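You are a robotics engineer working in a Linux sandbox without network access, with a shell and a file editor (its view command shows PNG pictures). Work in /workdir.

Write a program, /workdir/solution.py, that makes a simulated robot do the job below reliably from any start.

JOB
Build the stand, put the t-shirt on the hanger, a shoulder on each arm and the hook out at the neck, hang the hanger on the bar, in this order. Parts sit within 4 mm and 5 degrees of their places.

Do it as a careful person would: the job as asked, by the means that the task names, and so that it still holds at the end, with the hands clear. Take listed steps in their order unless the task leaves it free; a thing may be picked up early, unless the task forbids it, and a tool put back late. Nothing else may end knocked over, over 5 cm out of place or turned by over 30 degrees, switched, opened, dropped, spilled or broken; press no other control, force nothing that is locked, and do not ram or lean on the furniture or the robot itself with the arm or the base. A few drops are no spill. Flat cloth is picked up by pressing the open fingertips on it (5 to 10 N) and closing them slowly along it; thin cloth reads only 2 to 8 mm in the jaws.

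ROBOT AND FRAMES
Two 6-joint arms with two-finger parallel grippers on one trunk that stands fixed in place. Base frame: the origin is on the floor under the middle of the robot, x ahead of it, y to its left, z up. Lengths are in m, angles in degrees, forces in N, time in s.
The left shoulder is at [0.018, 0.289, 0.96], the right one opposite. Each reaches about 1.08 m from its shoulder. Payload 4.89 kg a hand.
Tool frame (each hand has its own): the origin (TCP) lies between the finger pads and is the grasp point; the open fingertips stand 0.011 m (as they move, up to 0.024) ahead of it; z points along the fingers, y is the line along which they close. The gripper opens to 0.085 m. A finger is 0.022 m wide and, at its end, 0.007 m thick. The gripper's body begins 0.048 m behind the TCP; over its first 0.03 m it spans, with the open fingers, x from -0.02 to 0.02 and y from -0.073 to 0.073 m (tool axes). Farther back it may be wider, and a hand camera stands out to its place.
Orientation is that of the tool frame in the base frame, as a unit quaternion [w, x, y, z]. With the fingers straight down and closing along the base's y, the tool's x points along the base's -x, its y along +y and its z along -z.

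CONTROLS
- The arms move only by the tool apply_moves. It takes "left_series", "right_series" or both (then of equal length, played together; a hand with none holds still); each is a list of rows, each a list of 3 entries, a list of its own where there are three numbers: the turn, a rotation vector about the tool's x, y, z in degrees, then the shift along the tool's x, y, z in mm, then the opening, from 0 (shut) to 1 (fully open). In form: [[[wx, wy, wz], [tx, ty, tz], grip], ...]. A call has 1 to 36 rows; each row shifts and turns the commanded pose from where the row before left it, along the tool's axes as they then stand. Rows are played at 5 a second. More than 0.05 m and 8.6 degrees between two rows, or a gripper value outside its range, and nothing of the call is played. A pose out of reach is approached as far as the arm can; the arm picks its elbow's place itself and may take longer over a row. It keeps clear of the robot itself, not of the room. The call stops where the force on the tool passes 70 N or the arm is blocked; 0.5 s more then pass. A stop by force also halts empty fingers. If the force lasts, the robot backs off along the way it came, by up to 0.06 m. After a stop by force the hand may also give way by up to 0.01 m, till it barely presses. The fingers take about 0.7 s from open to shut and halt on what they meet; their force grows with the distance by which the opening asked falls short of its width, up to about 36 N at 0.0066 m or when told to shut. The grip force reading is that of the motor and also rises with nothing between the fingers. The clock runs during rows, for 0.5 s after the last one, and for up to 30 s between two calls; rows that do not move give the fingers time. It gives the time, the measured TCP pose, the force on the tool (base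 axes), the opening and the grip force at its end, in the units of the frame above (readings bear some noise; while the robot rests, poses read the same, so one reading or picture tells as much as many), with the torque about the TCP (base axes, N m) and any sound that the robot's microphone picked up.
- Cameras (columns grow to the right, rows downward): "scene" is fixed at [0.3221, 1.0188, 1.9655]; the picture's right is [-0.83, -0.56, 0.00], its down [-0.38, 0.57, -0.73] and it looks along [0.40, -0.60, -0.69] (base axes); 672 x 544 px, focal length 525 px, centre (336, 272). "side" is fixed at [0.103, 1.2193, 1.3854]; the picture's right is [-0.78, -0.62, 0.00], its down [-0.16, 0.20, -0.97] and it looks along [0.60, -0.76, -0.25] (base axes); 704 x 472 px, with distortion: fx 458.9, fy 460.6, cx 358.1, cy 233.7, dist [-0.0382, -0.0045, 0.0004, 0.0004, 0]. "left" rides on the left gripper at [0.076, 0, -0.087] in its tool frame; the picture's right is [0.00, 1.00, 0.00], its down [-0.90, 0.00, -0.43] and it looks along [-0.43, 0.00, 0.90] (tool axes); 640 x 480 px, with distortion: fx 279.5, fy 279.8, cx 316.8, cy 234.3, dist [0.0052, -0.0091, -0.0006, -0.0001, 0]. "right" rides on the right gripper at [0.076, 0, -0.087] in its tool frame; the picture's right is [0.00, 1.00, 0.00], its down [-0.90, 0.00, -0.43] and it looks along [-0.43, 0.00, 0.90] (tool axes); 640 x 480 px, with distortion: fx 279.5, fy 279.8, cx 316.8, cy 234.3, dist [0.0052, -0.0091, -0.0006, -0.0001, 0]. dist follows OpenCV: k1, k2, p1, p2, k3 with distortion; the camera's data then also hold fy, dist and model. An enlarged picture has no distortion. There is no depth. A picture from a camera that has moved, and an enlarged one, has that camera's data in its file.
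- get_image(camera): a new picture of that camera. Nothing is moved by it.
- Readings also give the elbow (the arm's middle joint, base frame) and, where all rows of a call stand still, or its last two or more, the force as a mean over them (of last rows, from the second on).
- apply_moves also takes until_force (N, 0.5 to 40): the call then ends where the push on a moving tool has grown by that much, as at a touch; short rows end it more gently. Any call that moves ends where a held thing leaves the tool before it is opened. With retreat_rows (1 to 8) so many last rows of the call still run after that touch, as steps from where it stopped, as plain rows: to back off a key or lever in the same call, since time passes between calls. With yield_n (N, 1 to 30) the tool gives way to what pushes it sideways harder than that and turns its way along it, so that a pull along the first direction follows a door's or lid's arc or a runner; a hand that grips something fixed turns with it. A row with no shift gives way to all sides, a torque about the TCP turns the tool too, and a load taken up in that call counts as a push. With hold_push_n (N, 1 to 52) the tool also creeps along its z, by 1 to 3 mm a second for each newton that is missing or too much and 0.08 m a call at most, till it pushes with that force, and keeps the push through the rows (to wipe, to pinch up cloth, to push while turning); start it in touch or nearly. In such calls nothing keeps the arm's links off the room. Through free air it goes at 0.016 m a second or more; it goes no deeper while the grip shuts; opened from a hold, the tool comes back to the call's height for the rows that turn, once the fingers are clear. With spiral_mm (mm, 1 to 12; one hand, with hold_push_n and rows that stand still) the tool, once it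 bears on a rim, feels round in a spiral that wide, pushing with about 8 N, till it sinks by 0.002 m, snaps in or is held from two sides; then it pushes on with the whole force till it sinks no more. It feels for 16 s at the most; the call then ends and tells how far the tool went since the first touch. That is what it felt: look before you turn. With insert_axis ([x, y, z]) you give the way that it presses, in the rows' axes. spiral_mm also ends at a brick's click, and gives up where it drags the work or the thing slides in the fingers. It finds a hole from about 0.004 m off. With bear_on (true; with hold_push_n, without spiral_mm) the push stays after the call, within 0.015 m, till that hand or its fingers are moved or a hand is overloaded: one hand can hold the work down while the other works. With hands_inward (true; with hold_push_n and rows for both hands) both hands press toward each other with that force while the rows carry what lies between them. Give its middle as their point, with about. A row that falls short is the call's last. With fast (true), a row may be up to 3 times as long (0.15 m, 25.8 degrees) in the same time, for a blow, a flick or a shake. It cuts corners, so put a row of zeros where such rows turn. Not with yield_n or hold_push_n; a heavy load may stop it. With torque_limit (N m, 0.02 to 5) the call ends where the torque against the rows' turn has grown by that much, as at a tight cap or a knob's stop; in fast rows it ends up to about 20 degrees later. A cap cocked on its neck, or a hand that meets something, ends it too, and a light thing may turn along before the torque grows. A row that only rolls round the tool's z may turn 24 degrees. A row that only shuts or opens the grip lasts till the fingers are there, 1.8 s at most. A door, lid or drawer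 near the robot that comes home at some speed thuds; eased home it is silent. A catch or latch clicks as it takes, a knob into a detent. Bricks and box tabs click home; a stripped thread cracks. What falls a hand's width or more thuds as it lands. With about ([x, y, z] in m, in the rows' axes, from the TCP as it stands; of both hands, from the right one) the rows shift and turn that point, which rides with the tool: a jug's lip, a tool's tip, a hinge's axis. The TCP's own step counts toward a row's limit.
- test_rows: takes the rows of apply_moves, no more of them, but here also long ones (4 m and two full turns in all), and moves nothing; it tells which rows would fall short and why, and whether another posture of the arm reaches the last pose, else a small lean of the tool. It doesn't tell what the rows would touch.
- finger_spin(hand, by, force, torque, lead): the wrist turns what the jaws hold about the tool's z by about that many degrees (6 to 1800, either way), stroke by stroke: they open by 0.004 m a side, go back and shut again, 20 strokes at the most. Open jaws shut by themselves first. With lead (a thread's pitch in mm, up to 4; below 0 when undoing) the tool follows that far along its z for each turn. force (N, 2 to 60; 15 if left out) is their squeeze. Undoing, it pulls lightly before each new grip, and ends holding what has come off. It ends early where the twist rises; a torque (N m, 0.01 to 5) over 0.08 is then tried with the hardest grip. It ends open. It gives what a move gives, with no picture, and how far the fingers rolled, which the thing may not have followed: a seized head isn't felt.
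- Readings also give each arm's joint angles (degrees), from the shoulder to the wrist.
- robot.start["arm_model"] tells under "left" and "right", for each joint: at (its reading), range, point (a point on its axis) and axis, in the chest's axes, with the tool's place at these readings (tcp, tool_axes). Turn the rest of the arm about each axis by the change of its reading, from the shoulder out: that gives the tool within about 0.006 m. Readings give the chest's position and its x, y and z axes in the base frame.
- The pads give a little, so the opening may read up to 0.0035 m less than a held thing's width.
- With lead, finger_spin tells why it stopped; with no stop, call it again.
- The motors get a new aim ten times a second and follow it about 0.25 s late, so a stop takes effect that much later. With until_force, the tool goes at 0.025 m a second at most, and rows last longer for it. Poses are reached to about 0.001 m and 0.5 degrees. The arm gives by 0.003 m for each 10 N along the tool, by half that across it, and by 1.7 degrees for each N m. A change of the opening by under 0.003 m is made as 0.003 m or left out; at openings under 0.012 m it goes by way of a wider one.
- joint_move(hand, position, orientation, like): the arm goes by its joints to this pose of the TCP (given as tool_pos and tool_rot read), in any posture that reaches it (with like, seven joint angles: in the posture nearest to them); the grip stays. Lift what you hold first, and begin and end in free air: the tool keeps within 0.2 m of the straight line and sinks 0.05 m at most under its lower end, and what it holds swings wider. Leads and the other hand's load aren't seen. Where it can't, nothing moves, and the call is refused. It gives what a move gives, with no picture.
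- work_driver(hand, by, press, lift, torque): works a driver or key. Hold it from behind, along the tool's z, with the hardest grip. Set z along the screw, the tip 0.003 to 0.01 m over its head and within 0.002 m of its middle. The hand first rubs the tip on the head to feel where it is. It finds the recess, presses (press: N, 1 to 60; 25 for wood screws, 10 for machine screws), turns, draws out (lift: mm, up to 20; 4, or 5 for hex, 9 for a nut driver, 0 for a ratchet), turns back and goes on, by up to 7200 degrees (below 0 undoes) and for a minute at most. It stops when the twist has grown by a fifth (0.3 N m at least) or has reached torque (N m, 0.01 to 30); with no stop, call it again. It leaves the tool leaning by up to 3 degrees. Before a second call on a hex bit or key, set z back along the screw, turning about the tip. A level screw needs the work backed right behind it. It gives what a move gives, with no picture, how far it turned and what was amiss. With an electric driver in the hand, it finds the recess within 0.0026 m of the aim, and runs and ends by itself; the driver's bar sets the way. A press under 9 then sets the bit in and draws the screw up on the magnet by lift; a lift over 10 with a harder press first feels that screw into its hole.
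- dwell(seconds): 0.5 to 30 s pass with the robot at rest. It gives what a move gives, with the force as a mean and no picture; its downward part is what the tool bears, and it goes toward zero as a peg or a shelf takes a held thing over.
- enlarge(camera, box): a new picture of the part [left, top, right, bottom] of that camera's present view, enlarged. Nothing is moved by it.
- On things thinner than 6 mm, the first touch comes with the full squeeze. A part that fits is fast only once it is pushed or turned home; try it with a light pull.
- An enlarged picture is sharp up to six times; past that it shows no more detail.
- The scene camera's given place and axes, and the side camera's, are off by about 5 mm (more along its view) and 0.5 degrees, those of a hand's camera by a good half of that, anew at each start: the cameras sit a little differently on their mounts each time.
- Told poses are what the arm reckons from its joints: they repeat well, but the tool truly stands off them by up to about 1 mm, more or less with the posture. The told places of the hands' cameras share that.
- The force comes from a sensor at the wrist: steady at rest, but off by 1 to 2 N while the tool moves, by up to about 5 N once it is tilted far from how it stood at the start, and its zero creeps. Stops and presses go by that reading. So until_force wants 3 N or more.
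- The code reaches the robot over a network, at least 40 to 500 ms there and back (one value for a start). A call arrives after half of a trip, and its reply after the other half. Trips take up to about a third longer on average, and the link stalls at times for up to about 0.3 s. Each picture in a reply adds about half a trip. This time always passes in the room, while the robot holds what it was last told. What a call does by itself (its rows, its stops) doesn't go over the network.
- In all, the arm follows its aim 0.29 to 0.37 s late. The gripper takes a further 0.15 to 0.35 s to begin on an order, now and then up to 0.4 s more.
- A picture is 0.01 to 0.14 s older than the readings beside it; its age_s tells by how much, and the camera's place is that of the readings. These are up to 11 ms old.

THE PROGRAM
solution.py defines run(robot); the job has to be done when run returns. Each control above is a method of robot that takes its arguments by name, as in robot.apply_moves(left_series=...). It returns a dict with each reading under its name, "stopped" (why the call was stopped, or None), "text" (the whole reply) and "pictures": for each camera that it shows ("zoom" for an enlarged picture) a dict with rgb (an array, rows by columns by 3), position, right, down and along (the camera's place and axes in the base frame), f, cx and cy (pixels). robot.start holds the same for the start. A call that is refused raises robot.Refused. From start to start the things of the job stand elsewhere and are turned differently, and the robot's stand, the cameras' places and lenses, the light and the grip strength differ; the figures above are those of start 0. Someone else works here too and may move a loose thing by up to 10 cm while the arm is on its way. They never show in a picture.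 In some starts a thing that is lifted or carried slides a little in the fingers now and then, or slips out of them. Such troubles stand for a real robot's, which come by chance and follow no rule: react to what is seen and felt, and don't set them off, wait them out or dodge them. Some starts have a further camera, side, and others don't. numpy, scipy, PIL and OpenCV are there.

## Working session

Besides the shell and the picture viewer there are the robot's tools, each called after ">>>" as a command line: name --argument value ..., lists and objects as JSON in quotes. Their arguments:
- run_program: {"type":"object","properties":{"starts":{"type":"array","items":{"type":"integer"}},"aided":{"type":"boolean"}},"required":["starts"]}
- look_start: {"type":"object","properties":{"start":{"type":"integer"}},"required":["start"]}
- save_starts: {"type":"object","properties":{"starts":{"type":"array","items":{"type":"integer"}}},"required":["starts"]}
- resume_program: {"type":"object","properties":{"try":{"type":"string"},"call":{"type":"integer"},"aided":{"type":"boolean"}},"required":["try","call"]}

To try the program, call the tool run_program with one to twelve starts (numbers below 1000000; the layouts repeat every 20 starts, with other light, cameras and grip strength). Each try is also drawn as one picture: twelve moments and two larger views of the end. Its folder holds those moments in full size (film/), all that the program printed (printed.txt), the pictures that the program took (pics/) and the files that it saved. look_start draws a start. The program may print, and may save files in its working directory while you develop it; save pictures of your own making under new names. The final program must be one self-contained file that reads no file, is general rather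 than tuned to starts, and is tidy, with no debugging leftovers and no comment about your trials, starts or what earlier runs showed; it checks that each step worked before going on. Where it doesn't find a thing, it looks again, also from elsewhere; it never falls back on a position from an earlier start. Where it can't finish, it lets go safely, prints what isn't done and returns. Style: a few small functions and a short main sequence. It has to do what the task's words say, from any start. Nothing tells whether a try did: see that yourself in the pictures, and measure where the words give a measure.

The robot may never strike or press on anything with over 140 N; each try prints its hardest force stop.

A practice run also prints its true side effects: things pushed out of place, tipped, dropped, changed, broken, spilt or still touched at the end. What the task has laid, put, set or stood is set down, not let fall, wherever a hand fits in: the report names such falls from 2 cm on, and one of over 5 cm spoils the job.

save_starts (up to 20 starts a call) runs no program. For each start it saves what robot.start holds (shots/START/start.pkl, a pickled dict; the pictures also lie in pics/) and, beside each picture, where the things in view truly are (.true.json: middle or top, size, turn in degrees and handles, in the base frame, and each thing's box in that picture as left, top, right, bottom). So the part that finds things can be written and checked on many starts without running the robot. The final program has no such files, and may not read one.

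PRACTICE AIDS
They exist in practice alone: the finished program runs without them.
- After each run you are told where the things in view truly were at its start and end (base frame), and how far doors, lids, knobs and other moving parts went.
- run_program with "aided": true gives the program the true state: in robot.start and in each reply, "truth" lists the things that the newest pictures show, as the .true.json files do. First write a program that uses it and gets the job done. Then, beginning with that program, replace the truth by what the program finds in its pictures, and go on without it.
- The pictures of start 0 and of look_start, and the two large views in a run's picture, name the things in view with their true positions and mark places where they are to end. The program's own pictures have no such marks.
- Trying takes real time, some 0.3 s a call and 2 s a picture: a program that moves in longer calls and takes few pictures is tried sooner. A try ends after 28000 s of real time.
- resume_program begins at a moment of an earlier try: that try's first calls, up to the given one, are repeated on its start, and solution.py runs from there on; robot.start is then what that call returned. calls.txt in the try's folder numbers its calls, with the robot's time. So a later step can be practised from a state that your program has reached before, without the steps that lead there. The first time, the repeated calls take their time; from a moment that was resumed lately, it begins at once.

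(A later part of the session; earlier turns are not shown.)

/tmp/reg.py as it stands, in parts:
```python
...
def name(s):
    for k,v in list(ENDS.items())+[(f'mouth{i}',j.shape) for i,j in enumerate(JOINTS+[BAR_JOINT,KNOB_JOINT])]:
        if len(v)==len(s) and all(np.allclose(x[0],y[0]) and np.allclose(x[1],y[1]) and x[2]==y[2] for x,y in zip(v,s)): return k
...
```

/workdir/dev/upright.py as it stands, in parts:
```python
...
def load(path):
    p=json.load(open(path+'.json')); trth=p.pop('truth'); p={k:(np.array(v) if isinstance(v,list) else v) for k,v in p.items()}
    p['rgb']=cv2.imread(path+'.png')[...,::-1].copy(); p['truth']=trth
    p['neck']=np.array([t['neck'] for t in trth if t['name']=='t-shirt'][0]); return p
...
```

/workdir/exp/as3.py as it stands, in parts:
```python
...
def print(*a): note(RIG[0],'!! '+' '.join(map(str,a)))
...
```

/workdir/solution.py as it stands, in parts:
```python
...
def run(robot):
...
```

View /workdir/runs/049_start404/film.png

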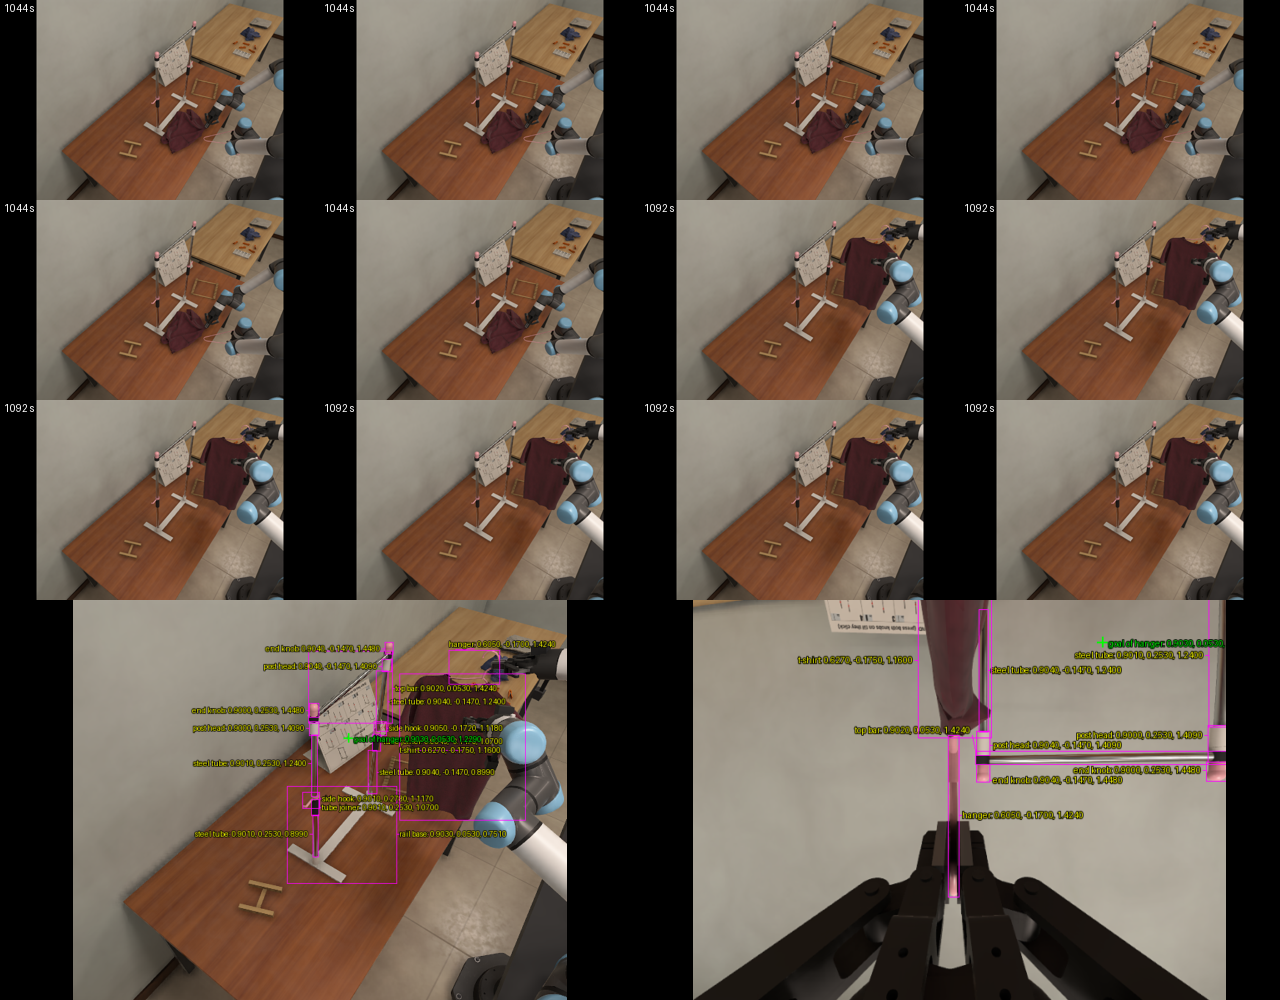

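```bash
cd /workdir && cat final.sh && wc -l solution.py && python -c "import ast,sys; ast.parse(open('solution.py').read()); print('parsed')" && (python -m pyflakes solution.py 2>&1 | head -20); grep -nE "open\(|np\.save|imwrite|pickle|truth|import os|start ?[0-9]|trial|debug|DEBUG" solution.py | head -20; grep -c "print(" solution.py; cat exp/jam0.py; cat exp/jam1.py
```

```text
#!/bin/bash
cd /workdir; cat src/[a-y]_*.py > solution.py; python3 -m py_compile solution.py
2115 solution.py
parsed
python3.13: No module named pyflakes
5
HELD=np.array([[-0.08570216582254725, -0.021032353655538, 0.9960987796765103, -0.0009999999999998344], [-0.9867783703192387, -0.13624840380063993, -0.0877771059666741, 0.0], [0.13756302789424055, -0.9904514185771486, -0.009077488368609853, 0.00920002007472931], [0.0, 0.0, 0.0, 1.0]])
def say(rig,m,pic=True):
    H=held_pose(rig,'left'); R=H[:3,:3]; p=(rig.pose('right')[:3,3]-H[:3,3])@R
    print(f"{time.strftime('%M:%S')} {m}: gaps {rig.gap('left')} {rig.gap('right')} r {np.hypot(p[0],p[2])*1000:.0f} a {yaw_of(p[::2]):.1f} up {p[1]*1000:.0f} F {(rig.force('left')@R).round(0)} M {(rig.torque('left')@R).round(2)}")
    if pic: keep(rig,f"{rig.now['clock']:06.1f}_{m.split()[0]}",rig.picture('right'))
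def setup(robot):
    rig=Rig(robot); rig.grip=dict.fromkeys(HANDS,0.0)
    rig.sockets={'left':np.array([0.901,0.253,SOCKET_TOP]),'right':np.array([0.9045,-0.147,SOCKET_TOP])}
    for h in HANDS: raise_post(rig,h,1.462); rig.fixed[h,'hook']=Part('hook',frame(on_post(rig,h,1.108),turn(Z,yaw_of(rig.sockets[h]-rig.sockets[OTHER[h]])))).balls()
    rig.fixed['bar'] = chain(*(on_post(rig, h, BAR_HEIGHT) for h in HANDS), 0.02)
    rig.held['left']=Part('hanger',HELD); return rig
def act(rig,*steps,step=0.012):
    H,T=held_pose(rig,'left'),rig.pose('right'); out=unit((T-H)[:3,3]*[1,1,0])
    r=lead(rig,[(H@frame(0*Z,turn(Y,b)),shifted(T,(o*out+u*Z)/1000)) for b,o,u in steps],step=step,swing=5)
    say(rig,f'act {steps} -> {r}')

T0=time.time()
class Late(Exception): pass
_call=Rig.call
def _c(s,*a,**k):
    if time.time()-T0>13.5*60: raise Late
    r=_call(s,*a,**k)
    if r.get('stopped'): print('stop',r['stopped'][:90])
    return r
Rig.call=_c
import builtins; print=builtins.print
def run(robot):
    rig=setup(robot); g=rig.gap('left')
    try:
        print(stretch(rig,0)); say(rig,'stretch',False)
        ok=free_tip(rig,g); say(rig,f'free {ok}')
        if not ok: return
        lift_shirt(rig); say(rig,'lifted',False)
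        for f in (pass_hanger,centre_shirt,hang_up,true_up): f(rig); print(time.strftime('%M:%S'),f.__name__,rig.gap('left'),rig.gap('right'))
    except (Late,Failed) as e: print('ended',repr(e))
```

```bash
cd /workdir && python - <<'E'
import ast, builtins, symtable
src=open('solution.py').read()
import importlib.util
spec=importlib.util.spec_from_file_location('s','solution.py'); m=importlib.util.module_from_spec(spec); spec.loader.exec_module(m)
def walk(t):
    for s in t.get_symbols():
        if s.is_global() and s.is_referenced() and not hasattr(m,s.get_name()) and not hasattr(builtins,s.get_name()):
            print('UNDEFINED',t.get_name(),s.get_name())
    for c in t.get_children(): walk(c)
walk(symtable.symtable(src,'s','exec'))
tree=ast.parse(src)
names=[n.id for n in ast.walk(tree) if isinstance(n,ast.Name) and isinstance(n.ctx,ast.Load)]+[n.attr for n in ast.walk(tree) if isinstance(n,ast.Attribute)]
for n in ast.walk(tree):
    if isinstance(n,(ast.FunctionDef,ast.ClassDef)) and n.name not in names and not n.name.startswith('__'): print('unused',n.name)
E
grep -n "def free_tip" -A32 solution.py; tail -50 solution.py
```

```text
UNDEFINED top y
UNDEFINED top z
UNDEFINED top x
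UNDEFINED top line
UNDEFINED top a
UNDEFINED top b
unused run
1913:def free_tip(rig, gap):
1914-    """The arm's tip can catch on the right finger, which pries the left jaws wider than `gap`. Turns the hanger till the tip is past it."""
1915-    def free():
1916-        return rig.gap('left') < gap + 0.002 or tension(rig) > 15
1917-
1918-    for angle, up in ((26, 0.003), (32, 0.01)):
1919-        if not free():
1920-            H, T = held_pose(rig, 'left'), rig.pose('right')
1921-            turned, taut = H @ frame(0 * Z, turn(Y, angle)), shifted(T, 0.032 * unit((T - H)[:3, 3]) + up * Z)
1922-            lead(rig, [(H, taut), (turned, taut), (turned, taut), (turned, T), (H, T)], step=0.012, swing=5)
1923-    return free()
1924-
1925-
1926-def shed_shirt(rig):
1927-    """Raises the hanger with its first arm down, so that the shirt slides off and stays on the table."""
1928-    park(rig, 'right')
1929-    way = [bench(rig) @ frame([0.02, 0.15, z], turn(Z, 265) @ turn(X, 90) @ turn(Z, dip)) for z, dip in ((0.15, 30), (0.21, 65), (0.45, 65))]
1930-    rig.go('left', [holding(rig, 'left', H) for H in way], step=0.03)
1931-
1932-
1933-def thread(rig):
1934-    """Gets both of the hanger's arms in through the neck; if they don't go in, draws it out again."""
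1935-    travel(rig, 'left', holding(rig, 'left', thread_way(rig)[0][0]))
1936-    for way in (thread_way(rig), thread_way(rig, 0.051, 0.052), thread_way(rig, 0.043, 0.034)):
1937-        measure_hanger(rig)
1938-        gap, reached = rig.gap('left'), lead(rig, way, step=0.02)
1939-        if reached == len(way) and tension(rig) > 7 and any(stretch(rig, attempt) for attempt in range(4)) and free_tip(rig, gap):
1940-            return
1941-        if has_cloth(rig, 'right'):
1942-            lead(rig, way[reached::-1], step=0.03)
1943-        if not has_cloth(rig, 'right'):
1944-            shed_shirt(rig)
1945-            break
    hold_upright(rig, lean if abs(lean) > 3 * BAR_OFF else 0)
    room = Room(rig, 'right', gap=0.03, load=NOTHING, without=['bar'])
    spots = (B @ frame(-off * Y, turn(Z, yaw))
             for yaws in ((5, 15, 25), (-10, -25)) for off, yaw in product(np.arange(0, 0.11, 0.02), yaws))
    way = hanging_way(choose(spots, lambda P: room.ease(*(holding(rig, 'right', H) for H in hanging_way(P))), 'the bar is out of reach'))
    for poses, step in ((way[:2], 0.025), (way[2:], 0.008)):
        if rig.go('right', [holding(rig, 'right', H) for H in poses], step=step, swing=3, rest=2) or not holds(rig, 'right'):
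            raise Failed('the hanger did not get to the bar')
    back_off(rig, 'right', 0.12)
    shirt = placed(way[-1], lattice((4, 0, 4), (0.05, 0, 0.05))[:, 0] - 0.32 * Z)
    rig.fixed['shirt'] = np.insert(shirt.reshape(-1, 3), 3, 0.05, axis=1)
    travel(rig, 'right', sighting(placed(B, -0.27 * Z), 0.5, 50, 85, 0, 25), 1)
    release_bar(rig)
    if cloth_on(rig.picture('right'), shirt[:, -5:])[0].mean() < 0.2:
        raise Failed('the shirt is not seen under the bar')


# ---------------------------------------------------------------- the job

def lay_hanger_down(rig, hand):
    """Brings the hanger's lower wire to the table, with the hook as low as the hand can go."""
    room = Room(rig, hand, load=NOTHING, without=['shirt'])
    spots = (bench(rig) @ frame([0.04, 0, 0.012], turn(Z, yaw) @ turn(X, tilt)) @ frame(0.12 * Z) for tilt, yaw in product((75, 55, 40, 20), (80, 60)))
    T = choose((holding(rig, hand, H) for H in spots), room.ease, 'no room to lay the hanger down')
    travel(rig, hand, shifted(T, [-0.06, 0, 0.4]))
    rig.go(hand, T, step=0.02)


def empty_hands(rig):
    """Lowers whatever the hands hold to the table and lets go of it."""
    for hand in sorted(HANDS, key=lambda hand: holds(rig, hand)):
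        if holds(rig, hand):
            (lay_hanger_down if rig.held[hand].kind == 'hanger' else set_down)(rig, hand)
        back_off(rig, hand)
        park(rig, hand)


def run(robot):
    rig = Rig(robot)
    to_do = {'build the stand': build_stand, 'put the shirt on the hanger': dress_hanger, 'hang the hanger on the bar': hang_up,
             'set the loaded stand true': true_up}
    try:
        for name, step in list(to_do.items()):
            step(rig)
            del to_do[name]
        print('the job is done')
    except Failed as trouble:
        print(f'{trouble}; not done: {", ".join(to_do)}')
        with suppress(Failed):
            empty_hands(rig)
```

```bash
cd /workdir && cat src/[a-y]_*.py | cmp - solution.py && echo "final build on disk" && timeout 120 python - <<'E'
import glob, pickle, importlib.util
spec=importlib.util.spec_from_file_location('s','solution.py'); m=importlib.util.module_from_spec(spec); spec.loader.exec_module(m)
class FirstCall(BaseException): pass
class Robot:
    class Refused(Exception): pass
    def __init__(s,p): s.start=pickle.load(open(p,'rb'))
    def __getattr__(s,n):
        def f(**k): raise FirstCall(n)
        return f
for p in sorted(glob.glob('shots/*/start.pkl'))[:2]:
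    try: m.run(Robot(p))
    except FirstCall as e: print(p,'reached its first robot call:',e)
E
grep -nE "^(import|from) " solution.py
```

```text
final build on disk
shots/0/start.pkl reached its first robot call: apply_moves
shots/1/start.pkl reached its first robot call: apply_moves
2:from contextlib import contextmanager, suppress
3:from itertools import chain as iter_chain, product
5:import numpy as np
6:import cv2
7:from scipy import ndimage
8:from scipy.spatial.distance import cdist
9:from scipy.spatial.transform import Rotation
```

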